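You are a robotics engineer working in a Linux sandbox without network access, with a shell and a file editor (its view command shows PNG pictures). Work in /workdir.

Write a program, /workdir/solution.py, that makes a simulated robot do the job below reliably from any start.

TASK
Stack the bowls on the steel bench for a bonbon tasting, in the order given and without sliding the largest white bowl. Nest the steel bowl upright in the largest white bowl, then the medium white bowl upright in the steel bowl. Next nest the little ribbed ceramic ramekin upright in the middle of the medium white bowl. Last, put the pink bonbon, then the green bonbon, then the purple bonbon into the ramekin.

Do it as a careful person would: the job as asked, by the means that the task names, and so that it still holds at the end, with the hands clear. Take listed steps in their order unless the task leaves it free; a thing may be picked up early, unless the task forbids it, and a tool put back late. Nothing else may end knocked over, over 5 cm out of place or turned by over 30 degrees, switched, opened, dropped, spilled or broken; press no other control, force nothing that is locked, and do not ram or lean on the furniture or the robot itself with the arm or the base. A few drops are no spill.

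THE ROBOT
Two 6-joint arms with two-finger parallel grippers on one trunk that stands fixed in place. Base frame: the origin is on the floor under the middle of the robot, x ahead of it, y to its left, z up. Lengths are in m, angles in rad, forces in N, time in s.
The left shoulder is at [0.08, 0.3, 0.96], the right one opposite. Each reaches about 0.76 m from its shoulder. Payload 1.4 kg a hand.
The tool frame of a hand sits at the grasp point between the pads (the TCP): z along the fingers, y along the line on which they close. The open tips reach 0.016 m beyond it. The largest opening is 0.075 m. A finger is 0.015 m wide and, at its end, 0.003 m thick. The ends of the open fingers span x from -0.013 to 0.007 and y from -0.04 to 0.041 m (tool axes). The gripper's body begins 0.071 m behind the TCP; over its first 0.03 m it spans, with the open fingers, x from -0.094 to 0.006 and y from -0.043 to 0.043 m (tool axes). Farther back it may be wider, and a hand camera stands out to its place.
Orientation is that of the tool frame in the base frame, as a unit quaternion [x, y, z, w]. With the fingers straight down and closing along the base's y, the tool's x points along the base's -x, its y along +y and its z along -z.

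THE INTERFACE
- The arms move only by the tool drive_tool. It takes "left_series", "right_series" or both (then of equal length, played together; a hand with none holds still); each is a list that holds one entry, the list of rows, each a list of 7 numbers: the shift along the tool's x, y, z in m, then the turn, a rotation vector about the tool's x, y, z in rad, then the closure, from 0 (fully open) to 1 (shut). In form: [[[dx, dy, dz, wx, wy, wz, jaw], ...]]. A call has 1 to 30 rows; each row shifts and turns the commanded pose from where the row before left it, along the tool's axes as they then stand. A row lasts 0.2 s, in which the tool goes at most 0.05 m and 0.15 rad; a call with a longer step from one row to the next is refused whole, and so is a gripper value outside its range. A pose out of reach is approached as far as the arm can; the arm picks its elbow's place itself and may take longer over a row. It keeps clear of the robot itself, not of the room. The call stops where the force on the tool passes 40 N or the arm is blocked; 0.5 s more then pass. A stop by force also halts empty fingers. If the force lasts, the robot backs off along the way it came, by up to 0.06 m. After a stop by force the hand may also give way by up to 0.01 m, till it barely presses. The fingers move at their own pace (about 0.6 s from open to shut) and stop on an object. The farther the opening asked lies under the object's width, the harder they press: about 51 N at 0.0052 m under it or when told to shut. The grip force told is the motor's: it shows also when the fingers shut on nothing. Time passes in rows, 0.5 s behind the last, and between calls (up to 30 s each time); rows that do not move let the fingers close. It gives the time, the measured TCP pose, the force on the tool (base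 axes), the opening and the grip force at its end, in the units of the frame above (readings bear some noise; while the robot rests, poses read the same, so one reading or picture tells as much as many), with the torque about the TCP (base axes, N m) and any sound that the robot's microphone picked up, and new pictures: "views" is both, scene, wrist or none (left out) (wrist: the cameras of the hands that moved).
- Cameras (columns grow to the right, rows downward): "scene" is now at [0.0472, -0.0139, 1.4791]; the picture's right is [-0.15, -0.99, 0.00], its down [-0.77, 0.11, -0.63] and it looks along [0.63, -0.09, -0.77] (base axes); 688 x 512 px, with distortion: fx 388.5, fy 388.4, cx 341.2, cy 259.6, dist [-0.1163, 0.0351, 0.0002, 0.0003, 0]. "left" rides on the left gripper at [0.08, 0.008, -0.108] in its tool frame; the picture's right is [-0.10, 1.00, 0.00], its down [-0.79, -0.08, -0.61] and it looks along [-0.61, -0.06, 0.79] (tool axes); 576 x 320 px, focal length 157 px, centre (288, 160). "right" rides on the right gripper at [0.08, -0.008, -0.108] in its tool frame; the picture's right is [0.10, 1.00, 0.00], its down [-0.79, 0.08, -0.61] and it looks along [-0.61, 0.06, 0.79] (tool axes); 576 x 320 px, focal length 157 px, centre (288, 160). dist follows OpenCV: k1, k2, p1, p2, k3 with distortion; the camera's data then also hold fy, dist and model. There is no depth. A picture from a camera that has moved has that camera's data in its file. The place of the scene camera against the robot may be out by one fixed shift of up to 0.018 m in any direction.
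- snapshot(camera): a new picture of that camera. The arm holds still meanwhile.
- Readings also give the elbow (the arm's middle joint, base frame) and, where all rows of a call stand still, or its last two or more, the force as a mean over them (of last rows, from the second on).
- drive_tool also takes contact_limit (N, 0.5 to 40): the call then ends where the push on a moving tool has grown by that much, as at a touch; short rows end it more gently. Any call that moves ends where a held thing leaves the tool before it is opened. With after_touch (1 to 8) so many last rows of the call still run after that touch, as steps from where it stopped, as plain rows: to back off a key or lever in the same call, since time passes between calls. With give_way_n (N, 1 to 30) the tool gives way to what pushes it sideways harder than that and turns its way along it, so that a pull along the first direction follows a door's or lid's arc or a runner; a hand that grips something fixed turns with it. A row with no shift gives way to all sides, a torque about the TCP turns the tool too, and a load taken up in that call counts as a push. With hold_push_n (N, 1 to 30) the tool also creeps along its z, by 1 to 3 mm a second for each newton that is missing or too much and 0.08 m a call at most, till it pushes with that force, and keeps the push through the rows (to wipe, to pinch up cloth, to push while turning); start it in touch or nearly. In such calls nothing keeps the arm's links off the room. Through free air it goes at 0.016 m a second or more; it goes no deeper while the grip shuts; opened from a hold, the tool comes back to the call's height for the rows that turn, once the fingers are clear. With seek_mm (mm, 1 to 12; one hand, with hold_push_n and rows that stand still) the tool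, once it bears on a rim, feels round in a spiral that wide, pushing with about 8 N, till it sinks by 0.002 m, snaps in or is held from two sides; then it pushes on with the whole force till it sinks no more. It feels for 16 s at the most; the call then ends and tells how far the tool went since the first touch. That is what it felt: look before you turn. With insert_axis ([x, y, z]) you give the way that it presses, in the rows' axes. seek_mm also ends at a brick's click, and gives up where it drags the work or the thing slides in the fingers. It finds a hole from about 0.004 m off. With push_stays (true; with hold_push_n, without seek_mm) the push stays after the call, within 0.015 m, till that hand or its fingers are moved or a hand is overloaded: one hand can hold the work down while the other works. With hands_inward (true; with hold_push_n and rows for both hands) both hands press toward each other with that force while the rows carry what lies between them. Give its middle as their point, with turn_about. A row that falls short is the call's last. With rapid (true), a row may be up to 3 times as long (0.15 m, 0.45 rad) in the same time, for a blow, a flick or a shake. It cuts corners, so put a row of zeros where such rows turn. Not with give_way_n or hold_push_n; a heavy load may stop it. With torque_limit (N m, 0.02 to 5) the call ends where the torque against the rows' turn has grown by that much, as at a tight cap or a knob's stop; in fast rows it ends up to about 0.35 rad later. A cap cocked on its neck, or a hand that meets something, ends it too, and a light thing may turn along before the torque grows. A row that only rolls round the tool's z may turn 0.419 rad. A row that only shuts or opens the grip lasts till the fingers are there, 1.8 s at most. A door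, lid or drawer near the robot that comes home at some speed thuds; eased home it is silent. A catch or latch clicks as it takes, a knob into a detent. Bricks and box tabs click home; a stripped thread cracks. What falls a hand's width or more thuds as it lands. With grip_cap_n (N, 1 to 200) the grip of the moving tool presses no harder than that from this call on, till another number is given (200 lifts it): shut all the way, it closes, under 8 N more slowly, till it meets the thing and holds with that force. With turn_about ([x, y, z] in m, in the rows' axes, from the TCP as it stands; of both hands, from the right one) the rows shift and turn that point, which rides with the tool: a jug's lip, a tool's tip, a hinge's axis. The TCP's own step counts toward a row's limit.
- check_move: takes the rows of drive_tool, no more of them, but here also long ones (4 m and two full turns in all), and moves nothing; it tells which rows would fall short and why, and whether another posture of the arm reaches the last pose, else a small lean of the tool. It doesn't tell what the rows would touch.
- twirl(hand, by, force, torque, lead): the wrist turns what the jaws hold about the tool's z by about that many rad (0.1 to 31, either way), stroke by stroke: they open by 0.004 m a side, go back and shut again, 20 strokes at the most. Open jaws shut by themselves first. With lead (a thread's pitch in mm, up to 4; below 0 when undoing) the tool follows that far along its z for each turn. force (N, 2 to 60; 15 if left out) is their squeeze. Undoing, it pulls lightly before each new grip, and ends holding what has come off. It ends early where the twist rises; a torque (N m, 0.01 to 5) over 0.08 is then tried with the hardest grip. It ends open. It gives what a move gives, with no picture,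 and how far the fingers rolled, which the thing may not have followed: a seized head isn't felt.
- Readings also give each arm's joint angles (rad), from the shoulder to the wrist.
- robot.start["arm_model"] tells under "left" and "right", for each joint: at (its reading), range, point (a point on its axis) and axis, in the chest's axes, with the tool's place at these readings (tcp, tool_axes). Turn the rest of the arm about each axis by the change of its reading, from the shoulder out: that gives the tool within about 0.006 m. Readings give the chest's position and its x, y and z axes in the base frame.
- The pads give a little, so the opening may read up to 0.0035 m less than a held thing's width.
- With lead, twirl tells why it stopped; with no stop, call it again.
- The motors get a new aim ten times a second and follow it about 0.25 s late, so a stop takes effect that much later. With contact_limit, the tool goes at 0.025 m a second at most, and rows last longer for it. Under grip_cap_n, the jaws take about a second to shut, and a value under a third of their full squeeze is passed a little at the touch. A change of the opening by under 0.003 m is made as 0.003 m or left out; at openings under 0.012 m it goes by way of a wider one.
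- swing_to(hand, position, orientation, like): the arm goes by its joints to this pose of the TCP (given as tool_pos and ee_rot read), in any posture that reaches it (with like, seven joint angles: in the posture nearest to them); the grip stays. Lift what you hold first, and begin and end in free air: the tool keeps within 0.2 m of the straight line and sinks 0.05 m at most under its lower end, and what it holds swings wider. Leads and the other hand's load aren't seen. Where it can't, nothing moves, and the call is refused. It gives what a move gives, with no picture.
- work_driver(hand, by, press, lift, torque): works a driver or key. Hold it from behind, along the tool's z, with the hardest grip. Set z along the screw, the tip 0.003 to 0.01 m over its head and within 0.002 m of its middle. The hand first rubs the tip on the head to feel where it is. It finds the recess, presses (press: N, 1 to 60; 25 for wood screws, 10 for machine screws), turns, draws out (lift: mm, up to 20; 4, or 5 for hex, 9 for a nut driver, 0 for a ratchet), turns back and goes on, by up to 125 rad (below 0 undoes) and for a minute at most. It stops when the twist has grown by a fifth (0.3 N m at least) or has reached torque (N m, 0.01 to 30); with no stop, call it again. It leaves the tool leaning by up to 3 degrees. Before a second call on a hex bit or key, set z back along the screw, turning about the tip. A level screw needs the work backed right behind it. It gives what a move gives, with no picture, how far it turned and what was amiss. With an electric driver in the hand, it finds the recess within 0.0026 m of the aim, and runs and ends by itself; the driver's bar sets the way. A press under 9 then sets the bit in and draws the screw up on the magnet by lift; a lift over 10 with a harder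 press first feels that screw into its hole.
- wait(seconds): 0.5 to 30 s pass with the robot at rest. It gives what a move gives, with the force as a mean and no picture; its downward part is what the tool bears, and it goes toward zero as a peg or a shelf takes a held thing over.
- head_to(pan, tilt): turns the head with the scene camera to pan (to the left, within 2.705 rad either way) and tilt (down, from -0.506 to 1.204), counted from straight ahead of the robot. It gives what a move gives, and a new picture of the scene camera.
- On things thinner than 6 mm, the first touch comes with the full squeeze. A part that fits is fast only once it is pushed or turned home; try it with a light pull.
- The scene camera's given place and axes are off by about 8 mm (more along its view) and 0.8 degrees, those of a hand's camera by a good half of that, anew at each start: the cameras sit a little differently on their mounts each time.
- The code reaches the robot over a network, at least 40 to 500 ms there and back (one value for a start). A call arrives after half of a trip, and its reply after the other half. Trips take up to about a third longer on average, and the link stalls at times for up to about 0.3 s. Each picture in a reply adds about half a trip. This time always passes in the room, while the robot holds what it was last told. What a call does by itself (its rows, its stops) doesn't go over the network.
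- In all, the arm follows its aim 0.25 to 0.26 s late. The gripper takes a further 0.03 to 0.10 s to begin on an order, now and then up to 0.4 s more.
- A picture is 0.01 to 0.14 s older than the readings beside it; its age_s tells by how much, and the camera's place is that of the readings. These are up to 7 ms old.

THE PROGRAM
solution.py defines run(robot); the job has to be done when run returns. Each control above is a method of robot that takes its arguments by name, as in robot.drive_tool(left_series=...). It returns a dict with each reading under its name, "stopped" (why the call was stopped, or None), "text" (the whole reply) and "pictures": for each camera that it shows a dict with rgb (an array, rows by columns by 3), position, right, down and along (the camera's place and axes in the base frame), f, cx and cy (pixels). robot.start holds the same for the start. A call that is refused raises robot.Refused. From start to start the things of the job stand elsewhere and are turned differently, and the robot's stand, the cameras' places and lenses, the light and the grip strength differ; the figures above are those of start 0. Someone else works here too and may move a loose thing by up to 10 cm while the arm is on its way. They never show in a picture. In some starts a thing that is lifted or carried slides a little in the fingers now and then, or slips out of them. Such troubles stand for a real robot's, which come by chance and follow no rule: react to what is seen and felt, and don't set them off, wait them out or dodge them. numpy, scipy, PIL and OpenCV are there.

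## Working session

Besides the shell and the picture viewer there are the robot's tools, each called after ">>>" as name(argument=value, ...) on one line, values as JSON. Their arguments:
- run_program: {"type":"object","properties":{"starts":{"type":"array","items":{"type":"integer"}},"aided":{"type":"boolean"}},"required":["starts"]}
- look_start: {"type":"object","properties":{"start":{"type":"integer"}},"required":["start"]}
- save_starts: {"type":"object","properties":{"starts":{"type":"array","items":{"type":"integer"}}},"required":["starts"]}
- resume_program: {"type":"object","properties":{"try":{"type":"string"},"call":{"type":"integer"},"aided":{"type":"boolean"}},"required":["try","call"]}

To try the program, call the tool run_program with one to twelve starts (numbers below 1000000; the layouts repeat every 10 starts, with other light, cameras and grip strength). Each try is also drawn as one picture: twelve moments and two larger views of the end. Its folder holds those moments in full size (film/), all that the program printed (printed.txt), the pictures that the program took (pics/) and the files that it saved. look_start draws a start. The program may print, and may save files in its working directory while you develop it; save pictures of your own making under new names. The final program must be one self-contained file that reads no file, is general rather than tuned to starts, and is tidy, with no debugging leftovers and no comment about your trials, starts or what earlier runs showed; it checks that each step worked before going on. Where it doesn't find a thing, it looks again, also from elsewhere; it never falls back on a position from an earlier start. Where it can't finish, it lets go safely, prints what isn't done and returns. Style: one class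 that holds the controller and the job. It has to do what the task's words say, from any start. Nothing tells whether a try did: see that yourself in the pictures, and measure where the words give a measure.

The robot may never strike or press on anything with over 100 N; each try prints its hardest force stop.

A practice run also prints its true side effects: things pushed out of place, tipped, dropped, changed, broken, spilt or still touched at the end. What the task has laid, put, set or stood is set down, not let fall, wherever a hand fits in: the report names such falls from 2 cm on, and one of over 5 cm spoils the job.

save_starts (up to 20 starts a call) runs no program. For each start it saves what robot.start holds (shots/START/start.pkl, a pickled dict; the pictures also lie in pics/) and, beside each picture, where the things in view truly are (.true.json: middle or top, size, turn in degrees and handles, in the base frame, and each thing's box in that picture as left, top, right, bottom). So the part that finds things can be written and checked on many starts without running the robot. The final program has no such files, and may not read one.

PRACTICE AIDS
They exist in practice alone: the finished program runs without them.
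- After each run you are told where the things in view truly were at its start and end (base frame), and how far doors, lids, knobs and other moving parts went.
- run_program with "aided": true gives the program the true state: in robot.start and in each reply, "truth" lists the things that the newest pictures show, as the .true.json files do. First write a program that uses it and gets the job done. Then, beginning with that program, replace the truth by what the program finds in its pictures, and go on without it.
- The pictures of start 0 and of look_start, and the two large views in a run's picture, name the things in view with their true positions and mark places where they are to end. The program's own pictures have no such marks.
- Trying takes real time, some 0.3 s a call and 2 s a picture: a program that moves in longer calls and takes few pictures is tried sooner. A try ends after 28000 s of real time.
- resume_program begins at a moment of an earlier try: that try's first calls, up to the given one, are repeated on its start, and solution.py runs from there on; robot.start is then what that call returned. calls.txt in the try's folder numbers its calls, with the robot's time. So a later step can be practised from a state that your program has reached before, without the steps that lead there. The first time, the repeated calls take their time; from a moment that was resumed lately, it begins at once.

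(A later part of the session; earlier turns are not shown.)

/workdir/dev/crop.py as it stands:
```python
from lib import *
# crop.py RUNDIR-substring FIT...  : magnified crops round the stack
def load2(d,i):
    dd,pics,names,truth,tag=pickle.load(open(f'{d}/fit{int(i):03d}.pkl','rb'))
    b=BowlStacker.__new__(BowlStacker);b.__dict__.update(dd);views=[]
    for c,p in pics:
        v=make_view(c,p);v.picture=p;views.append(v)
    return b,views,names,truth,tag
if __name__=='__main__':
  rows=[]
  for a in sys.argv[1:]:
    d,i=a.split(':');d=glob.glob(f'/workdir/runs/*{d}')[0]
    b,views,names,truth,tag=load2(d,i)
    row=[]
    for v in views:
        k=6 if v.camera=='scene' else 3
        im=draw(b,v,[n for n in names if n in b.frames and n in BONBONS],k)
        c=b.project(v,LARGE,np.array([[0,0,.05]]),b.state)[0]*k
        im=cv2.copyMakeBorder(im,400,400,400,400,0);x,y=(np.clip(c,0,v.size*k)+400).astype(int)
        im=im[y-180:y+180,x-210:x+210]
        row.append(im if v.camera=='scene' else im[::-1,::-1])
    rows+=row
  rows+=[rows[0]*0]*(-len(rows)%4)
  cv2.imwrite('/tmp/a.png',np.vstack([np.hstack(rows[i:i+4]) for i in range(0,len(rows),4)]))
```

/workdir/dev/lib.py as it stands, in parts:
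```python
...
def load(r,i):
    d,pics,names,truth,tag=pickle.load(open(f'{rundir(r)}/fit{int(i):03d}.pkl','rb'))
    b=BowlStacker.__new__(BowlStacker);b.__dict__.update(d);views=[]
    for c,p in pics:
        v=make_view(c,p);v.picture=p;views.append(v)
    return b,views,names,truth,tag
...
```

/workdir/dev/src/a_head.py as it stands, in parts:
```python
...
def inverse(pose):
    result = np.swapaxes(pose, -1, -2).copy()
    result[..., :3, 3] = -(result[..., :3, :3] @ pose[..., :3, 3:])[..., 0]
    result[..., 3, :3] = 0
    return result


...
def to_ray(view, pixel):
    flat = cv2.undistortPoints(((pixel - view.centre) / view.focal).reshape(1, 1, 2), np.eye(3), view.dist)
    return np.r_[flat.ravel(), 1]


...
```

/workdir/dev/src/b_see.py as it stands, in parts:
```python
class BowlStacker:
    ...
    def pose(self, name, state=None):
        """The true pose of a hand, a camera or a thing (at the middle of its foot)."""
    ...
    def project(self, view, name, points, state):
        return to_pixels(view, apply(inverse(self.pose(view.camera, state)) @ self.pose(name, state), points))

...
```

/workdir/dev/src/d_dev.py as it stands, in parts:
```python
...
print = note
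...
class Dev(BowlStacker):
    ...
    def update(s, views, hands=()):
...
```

View /tmp/a.png

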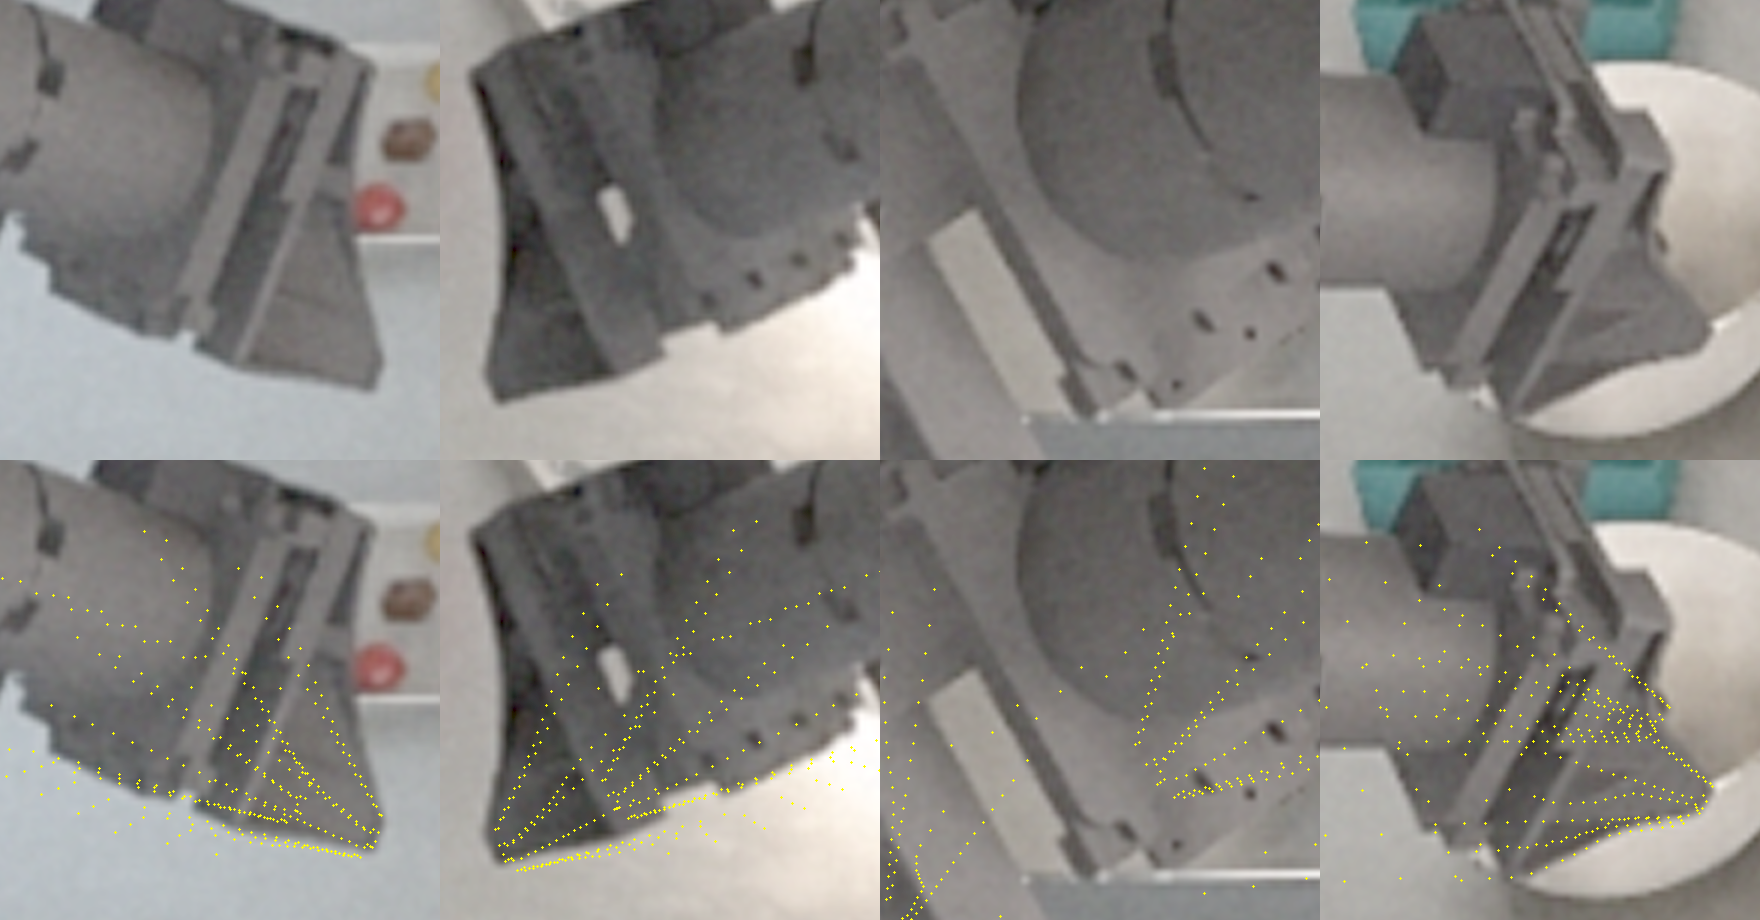

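```bash
cd /workdir/dev; cat > /tmp/t.py <<'E'
import sys;sys.path.insert(0,'/workdir/dev')
from crop import *
for c,(r,i,h,pts) in enumerate((('010_start1',62,'left',[(376,390),(383,365),(370,295),(357,240),(354,175),(360,130),(374,72),(240,372)]),('010_start1',68,'right',[(497,404),(485,378),(497,290),(500,230),(492,150),(472,80),(620,375)]))):
    b,views,names,truth,tag=load2('/workdir/runs/'+r,i);b.update(views)
    v=views[0];k=6;x,y=(b.project(v,h,np.array([[-.03,0,-.045]]),b.state)[0]*k).astype(int)
    C=inverse(b.pose(h))@b.pose('scene');s=np.sign(C[1,3]);print(C[:3,3],b.arms[h].opening)
    for px,py in pts:
        p=(np.array([px-440*c-220+x,py-230+y])+.5)/k-.5;ray=C[:3,:3]@to_ray(v,p)
        print([((C[:3,3]+ray*(s*(b.arms[h].opening/2+t)-C[1,3])/ray[1])*1e3).round()[[0,2]].tolist() for t in (0,.01,.02)])
E
python /tmp/t.py
```

```text
[-0.07 -0.49 -0.46] 0.0338
[[4.0, 21.0], [2.0, 11.0], [1.0, 0.0]]
[[-5.0, 20.0], [-6.0, 9.0], [-8.0, -1.0]]
[[-26.0, 3.0], [-27.0, -7.0], [-28.0, -16.0]]
[[-42.0, -10.0], [-42.0, -20.0], [-43.0, -29.0]]
[[-61.0, -21.0], [-61.0, -31.0], [-61.0, -40.0]]
[[-74.0, -26.0], [-74.0, -35.0], [-74.0, -44.0]]
[[-93.0, -29.0], [-92.0, -38.0], [-92.0, -47.0]]
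[[8.0, -35.0], [6.0, -44.0], [5.0, -53.0]]
[-0.05  0.47 -0.47] 0.0501
[[3.0, 23.0], [2.0, 12.0], [1.0, 1.0]]
[[-6.0, 23.0], [-7.0, 12.0], [-8.0, 1.0]]
[[-32.0, 3.0], [-32.0, -8.0], [-33.0, -19.0]]
[[-49.0, -9.0], [-49.0, -19.0], [-49.0, -30.0]]
[[-73.0, -19.0], [-73.0, -29.0], [-72.0, -40.0]]
[[-95.0, -23.0], [-95.0, -33.0], [-94.0, -43.0]]
[[5.0, -31.0], [4.0, -41.0], [2.0, -51.0]]
```

```bash
cd /workdir/runs; grep -v "    move\|    jaws\|let go\|release" 010_start5/printed.txt | cut -c1-200 | sed -n '17,62p'
```

```text
The right arm stopped: stopped in row 5 (right hand): the held thing left the tool; the commanded pose is now the measured one
[ 38    61s] GO ON
[ 44    74s]   fit10 lar 93 med 89 ram 89 pin 100 gre 100 pur 100
[ 44    74s]   fit11 lar 93 ste 80 med 89 ram 89 pin 100 gre 100 pur 100 | ste err [ 0.7  0.7 -0.8] tilt 0/0 rel [  17.0 -279.0   -5.0] lar [ 640.0 -110.0]
[ 44    74s] TAKE right steel bowl pitch 53
[ 49    85s]   fit12 lar 91/81 ste 77/88 med 92/95 ram 86/- pin 100/100 gre 100/100 pur 100/100 | ste err [ 0.4  1.1 -0.7] tilt 0/0 rel [  17.0 -279.0   -5.0] lar [ 640.0 -110.0]
[ 53    89s]   fit13 lar 92/86 ste 67/87 med 94/- ram 92/- pin 100/100 gre 100/0x pur 100/100 | ste err [ 0.1  1.0 -0.5] tilt 0/0 rel [  17.0 -279.0   -5.0] lar [ 640.0 -110.0]
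[ 56    92s]   fit14 lar 90/76 ste 70/78 med 92/- ram 89/- pin 100/100 gre 100/0x pur 100/100 | ste err [ 0.3  1.0 -0.5] tilt 0/0 rel [  17.0 -279.0   -5.0] lar [ 640.0 -110.0]
[ 61    97s]   fit15 lar 90/90 ste 83/79 med 92/- ram 89/- pin 100/100 gre 100/0x pur 100/100 | ste err [-0.3  0.7  0.2] tilt 2/1 rel [  19.0 -276.0   29.0] lar [ 640.0 -110.0]
[ 61    97s] LAY right steel bowl large white bowl
[ 64   102s]   fit16 lar 91/83 ste 75/79 med 92/77 ram 92/- pin 100/- gre 100/0x pur 100/100 | ste err [ 1.3 -0.1  0.0] tilt 1/1 rel [-5.0  8.0 94.0] lar [ 640.0 -110.0]
[ 69   108s]   fit17 lar 92/81 ste 87/75 med 87/- ram 92/- pin 100/- gre 100/0x pur 100/100 | ste err [-1.0 -0.5 -0.2] tilt 0/1 rel [ 3.0  2.0 48.0] lar [ 640.0 -110.0]
[ 73   111s]   fit18 lar 91/94 ste 91/84 med 93/- ram 92/- pin 100/- gre 100/100 pur 100/100 | ste err [ 1.1  0.2 -1.0] tilt 0/1 rel [ 2.0 -1.0 22.0] lar [ 640.0 -110.0]
[ 79   118s]   fit19 lar 96/93 ste 80/81 med 91/89 ram 92/- pin 100/- gre 100/0x pur 100/100 | ste err [-2.3  1.1  0.4] tilt 1/0 rel [ 2.0 -6.0  2.0] lar [ 639.0 -111.0]
[ 85   139s]   fit20 lar 96/90 ste 82/67 med 100/83 ram -/82 pin 100/100 lef -/88 | ste err [-3.0  0.3  0.5] tilt 1/0 rel [ 2.0 -6.0  2.0] lar [ 639.0 -111.0]
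[ 85   139s] TAKE left medium white bowl pitch 64
[ 89   145s]   fit21 lar 96/87 ste 88/71 med 92/85 pin 100/100 gre 100/- pur 100/- | med err [-0.1 -0.0  0.3] tilt 0/0 rel [ 31.0 221.0  -8.0] lar [ 639.0 -111.0]
[ 92   148s]   fit22 lar 95/69 ste 89/- med 92/83 pin 100/100 gre 100/- pur 100/- | med err [0.2 0.1 0.4] tilt 0/0 rel [ 31.0 221.0  -8.0] lar [ 639.0 -111.0]
[ 95   151s]   fit23 lar 95/35x ste 86/- med 88/60 pin 100/100 pur 100/100x | med err [ 0.1 -0.3  0.4] tilt 0/0 rel [ 31.0 221.0  -8.0] lar [ 639.0 -111.0]
[ 99   154s]   fit24 lar 95/52 ste 88/- med 86/78 pin 100/0x pur 100/100 | med err [-0.5 -0.4  0.4] tilt 0/0 rel [ 31.0 221.0  -8.0] lar [ 639.0 -111.0]
[102   156s]   fit25 lar 95/57 ste 83/- med 83/71 pin 100/100 pur 100/- | med err [-0.7 -0.4  0.4] tilt 0/0 rel [ 31.0 221.0  -8.0] lar [ 639.0 -111.0]
[107   161s]   fit26 lar 96/76 ste 85/- med 89/79 pin 100/100 gre 100/- pur 100/- | med err [-0.6 -0.2  1.6] tilt 3/3 rel [ 31.0 217.0  23.0] lar [ 639.0 -111.0]
[107   161s] LAY left medium white bowl steel bowl
   !! 108 drive_tool stopped in row 5 (left hand): the held thing left the tool; the commanded pose is now the measured one {}
The left arm stopped: stopped in row 5 (left hand): the held thing left the tool; the commanded pose is now the measured one
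[109   165s] GO ON
[114   175s]   fit27 lar 93 ste 81 ram 92 pin 100 gre 100 pur 0x GONE
[114   175s]   fit28 lar 93 ste 79 med 90 ram 92 pin 100 gre 100 pur 100 | med err [ 0.1 -0.3  0.5] tilt 0/0 rel [-64.0 180.0  -8.0] lar [ 639.0 -111.0]
[114   175s] TAKE right medium white bowl pitch 64
[119   191s]   fit29 med 83/85 ram 92/60 gre 100/100 pur 100/100 | med err [ 0.2 -0.5  0.4] tilt 0/0 rel [-64.0 180.0  -8.0] lar [ 639.0 -111.0]
[123   194s]   fit30 lar 100/- ste 77/- med 82/75 ram 97/- gre 100/0x pur 100/100 | med err [ 0.5 -0.2  0.5] tilt 0/0 rel [-64.0 180.0  -8.0] lar [ 639.0 -111.0]
[126   197s]   fit31 lar 100/- ste 70/- med 85/81 ram 92/- gre 100/0x pur 100/100 | med err [0.3 0.0 0.5] tilt 0/0 rel [-64.0 180.0  -8.0] lar [ 639.0 -111.0]
[130   201s]   fit32 lar 100/- med 89/82 ram 95/- gre 100/0x pur 100/100 | med err [0.1 0.4 0.3] tilt 3/3 rel [-65.0 186.0  23.0] lar [ 639.0 -111.0]
[130   201s] LAY right medium white bowl steel bowl
   !! 131 drive_tool stopped in row 5 (right hand): the held thing left the tool; the commanded pose is now the measured one {'heard': 'thud, thud'}
The right arm stopped: stopped in row 5 (right hand): the held thing left the tool; the commanded pose is now the measured one
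[132   205s] GO ON
[138   219s]   fit33 lar 93 ste 83 ram 92 pin 100 gre 100 pur 100
[141   222s]   fit34 lar 91 ste 86 ram 89 pin 100 gre 100 pur 100
[141   222s]   fit35 lar 91 ste 84 med 61 ram 89 pin 100 gre 100 pur 100 | med err [ 209.3 -773.4  916.3] tilt 7/180 rel [-213.0  777.0 -908.0] lar [ 639.0 -111.0]
[143   226s] TAKE left ramekin pitch 60
[147   235s]   fit36 lar 94/71 ste 84/- med 60/27x ram 92/73 pin 100/100 gre 100/- pur 100/100 | ram err [ 2.2  0.3 -0.4] tilt 0/0 rel [ 39.0 388.0 -20.0] lar [ 639.0 -111.0]
[151   239s]   fit37 lar 92/67 ste 83/- med 61/- ram 77/74 pin 100/100 gre 100/- pur 100/100 | ram err [ 2.4  0.3 -0.4] tilt 0/0 rel [ 39.0 388.0 -20.0] lar [ 639.0 -111.0]
[155   242s]   fit38 lar 93/67 ste 81/- med 63/- ram 75/64 pin 100/0x gre 100/- pur 100/100 | ram err [ 2.9  0.4 -0.4] tilt 0/0 rel [ 39.0 388.0 -20.0] lar [ 639.0 -111.0]
[160   247s]   fit39 lar 94/69 ste 82/- med 60/- ram 92/90 pin 100/0x gre 100/- pur 100/- | ram err [2.4 0.7 1.2] tilt 0/1 rel [ 43.0 382.0  13.0] lar [ 639.0 -111.0]
[160   247s] LAY left ramekin medium white bowl
```

```bash
cd /workdir/runs; grep -v "let go\|release" 010_start5/printed.txt | sed 's/fit\([0-9]*\) .*| /fit\1 /' | cut -c1-200 | sed -n '5,26p'; cd ../dev; python - <<'E'
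import pickle
for s,ii in ((5,(37,38,108,109,131,132)),(8,(28,29,228,229)),(4,(423,491))):
    L=pickle.load(open(f'../runs/010_start{s}/log.pkl','rb'))
    for i in ii:
        n,kw,r=L[i-1];p=L[i-2][2]
        print(s,i,n,{k:v for k,v in r.items() if k in('time','heard','stopped')},[ (r[h+'_tool_pos'],r[h+'_opening']) for h in('left','right') if h+'_series' in kw], [[round(x*1e3) for x in row[:3]] for h in('left','right') if h+'_series' in kw for row in kw[h+'_series'][0][:7]])
E
```

```text
[  8    14s]     move r to [ 443.6 -180.5 1080.1] miss [-1.0 -0.1  0.3] 0.3deg lean 0 calls 1 bias [-1  1 -1 -1 -2 -3]
[ 10    14s]   fit2 lar 86/92 ste 83/80 med 95/70 ram 89/60 pin 100/100 gre 100/100 pur 100/100 rig -/94
[ 10    14s] TAKE right steel bowl pitch 46
[ 11    18s]     jaws r 32.0 -> 31.5 F 0.0 moved [-0.5  0.7 -0.1]
[ 12    22s]     move r to [ 486.8 -369.3 1040.6] miss [ 1.1 -0.6  0.8] 0.2deg lean 0 calls 1 bias [ 1  0  2 -1  1 -3]
[ 14    22s]   fit3 ste err [ 1.9 -0.3 -0.5] tilt 0/0 rel [ -58.0 -291.0   -5.0] lar [ 640.0 -110.0]
[ 16    25s]     move r to [ 500.0 -367.8 1002.8] miss [ 0.7 -0.6  1.7] 0.2deg lean 0 calls 2 bias [ 0  0  0 -2  0  0]
[ 18    25s]   fit4 lar 90/90 ste 9x/8x GONE med 94/- ram 89/- pin 100/100 gre 100/0x pur 100/100
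Not seen where expected: steel bowl.
[ 18    25s] GO ON
[ 19    29s]     move r to [ 487.2 -369.3 1041.8] miss [-0.1 -0.6 -1.8] 0.3deg lean 0 calls 1 bias [ 1 -1 -2  0 -1 -2]
[ 21    36s]     move r to [ 250.0 -550.0 1100.0] miss [ 1.0  0.4 -1.6] 0.5deg lean 0 calls 2 bias [-1 -3 -3  0 -2  0]
[ 22    36s]   fit5 lar 92 med 89 ram 95 pin 100 gre 100 pur 100
[ 22    36s]   fit6 ste err [ 0.8 -0.1 -0.7] tilt 0/0 rel [  13.0 -269.0   -5.0] lar [ 640.0 -110.0]
[ 22    36s] TAKE right steel bowl pitch 57
[ 23    39s]     jaws r 32.0 -> 31.5 F 0.0 moved [-0.2 -0.3  0.1]
[ 25    48s]     move r to [ 559.8 -341.0 1038.2] miss [ 0.6 -0.9  2.5] 0.2deg lean 0 calls 2 bias [-1 -3  2 -2 -1  0]
[ 27    48s]   fit7 ste err [ 0.4  0.4 -0.5] tilt 0/0 rel [  13.0 -269.0   -5.0] lar [ 640.0 -110.0]
[ 28    51s]     move r to [ 573.7 -338.8 1001.1] miss [-1.2  0.3 -0.1] 0.2deg lean 0 calls 1 bias [-1 -2  1 -4 -2 -1]
[ 30    51s]   fit8 ste err [ 0.1  0.6 -0.5] tilt 0/0 rel [  13.0 -269.0   -5.0] lar [ 640.0 -110.0]
[ 33    56s]     move r to [ 584.1 -337.2  973.1] miss [-0.6 -0.3  0.4] 0.2deg lean 0 calls 3 bias [ 1  1  3 -5  1  3]
[ 35    56s]   fit9 ste err [ 0.1  0.2 -0.5] tilt 0/0 rel [  13.0 -269.0   -5.0] lar [ 640.0 -110.0]
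5 37 drive_tool {'stopped': 'stopped in row 5 (right hand): the held thing left the tool; the commanded pose is now the measured one', 'time': 59.9} [([0.5969, -0.3184, 1.0021], 0.0)] [[-27, -12, -14], [-7, -2, -5], [-7, -2, -5], [-7, -2, -5], [0, 0, 0]]
5 38 swing_to {'stopped': None, 'time': 60.8} [] []
5 108 drive_tool {'stopped': 'stopped in row 5 (left hand): the held thing left the tool; the commanded pose is now the measured one', 'time': 163.9} [([0.6034, 0.0499, 1.1092], 0.0)] [[-28, 5, -13], [-10, 3, -2], [-22, 4, -9], [-9, -16, 15], [-9, -14, 15], [-9, -13, 16], [-9, -12, 16]]
5 109 swing_to {'stopped': None, 'time': 164.7} [] []
5 131 drive_tool {'stopped': 'stopped in row 5 (right hand): the held thing left the tool; the commanded pose is now the measured one', 'time': 204.4, 'heard': 'thud, thud'} [([0.5238, 0.0629, 1.0811], 0.0)] [[-21, -2, -11], [-9, -2, -4], [-21, -2, -11], [-3, -10, -16], [5, -8, -8], [5, -9, -8], [5, -9, -8]]
5 132 swing_to {'stopped': None, 'time': 205.3} [] []
8 28 drive_tool {'stopped': 'stopped in row 12 (right hand): the held thing left the tool; the commanded pose is now the measured one', 'time': 47.7} [([0.6005, -0.1128, 1.0801], 0.0)] [[-10, -2, -7], [-27, -4, -20], [-16, -4, -11], [-10, 22, 10], [-12, 19, 8], [-16, 17, 8], [-9, 20, 12]]
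8 29 swing_to {'stopped': None, 'time': 48.8} [] []
8 228 drive_tool {'stopped': 'stopped in row 11 (left hand): the held thing left the tool; the commanded pose is now the measured one', 'time': 380.8, 'heard': 'thud, thud'} [([0.5727, 0.1317, 0.9563], 0.0)] [[9, -2, 5], [-12, -21, 8], [-9, -19, 11], [-5, -17, 18], [-10, -18, 12], [-10, -18, 12], [-11, -16, 13]]
8 229 swing_to {'stopped': None, 'time': 382.0} [] []
4 423 drive_tool {'stopped': 'stopped in row 5 (right hand): the held thing left the tool; the commanded pose is now the measured one', 'time': 529.0} [([0.523, 0.0637, 1.0129], 0.0111)] [[-5, 1, -12], [-14, 0, -18], [-13, 0, -15], [-12, 0, -13], [6, -12, -4], [3, -10, -3], [2, -10, -2]]
4 491 drive_tool {'stopped': 'stopped in row 5 (right hand): the held thing left the tool; the commanded pose is now the measured one', 'time': 614.3} [([0.6121, -0.0302, 1.0052], 0.0152)] [[-11, -4, -11], [-14, 0, -13], [-18, 0, -15], [-13, -1, -13], [3, -23, 1], [-4, -21, -2], [0, -22, 0]]
```

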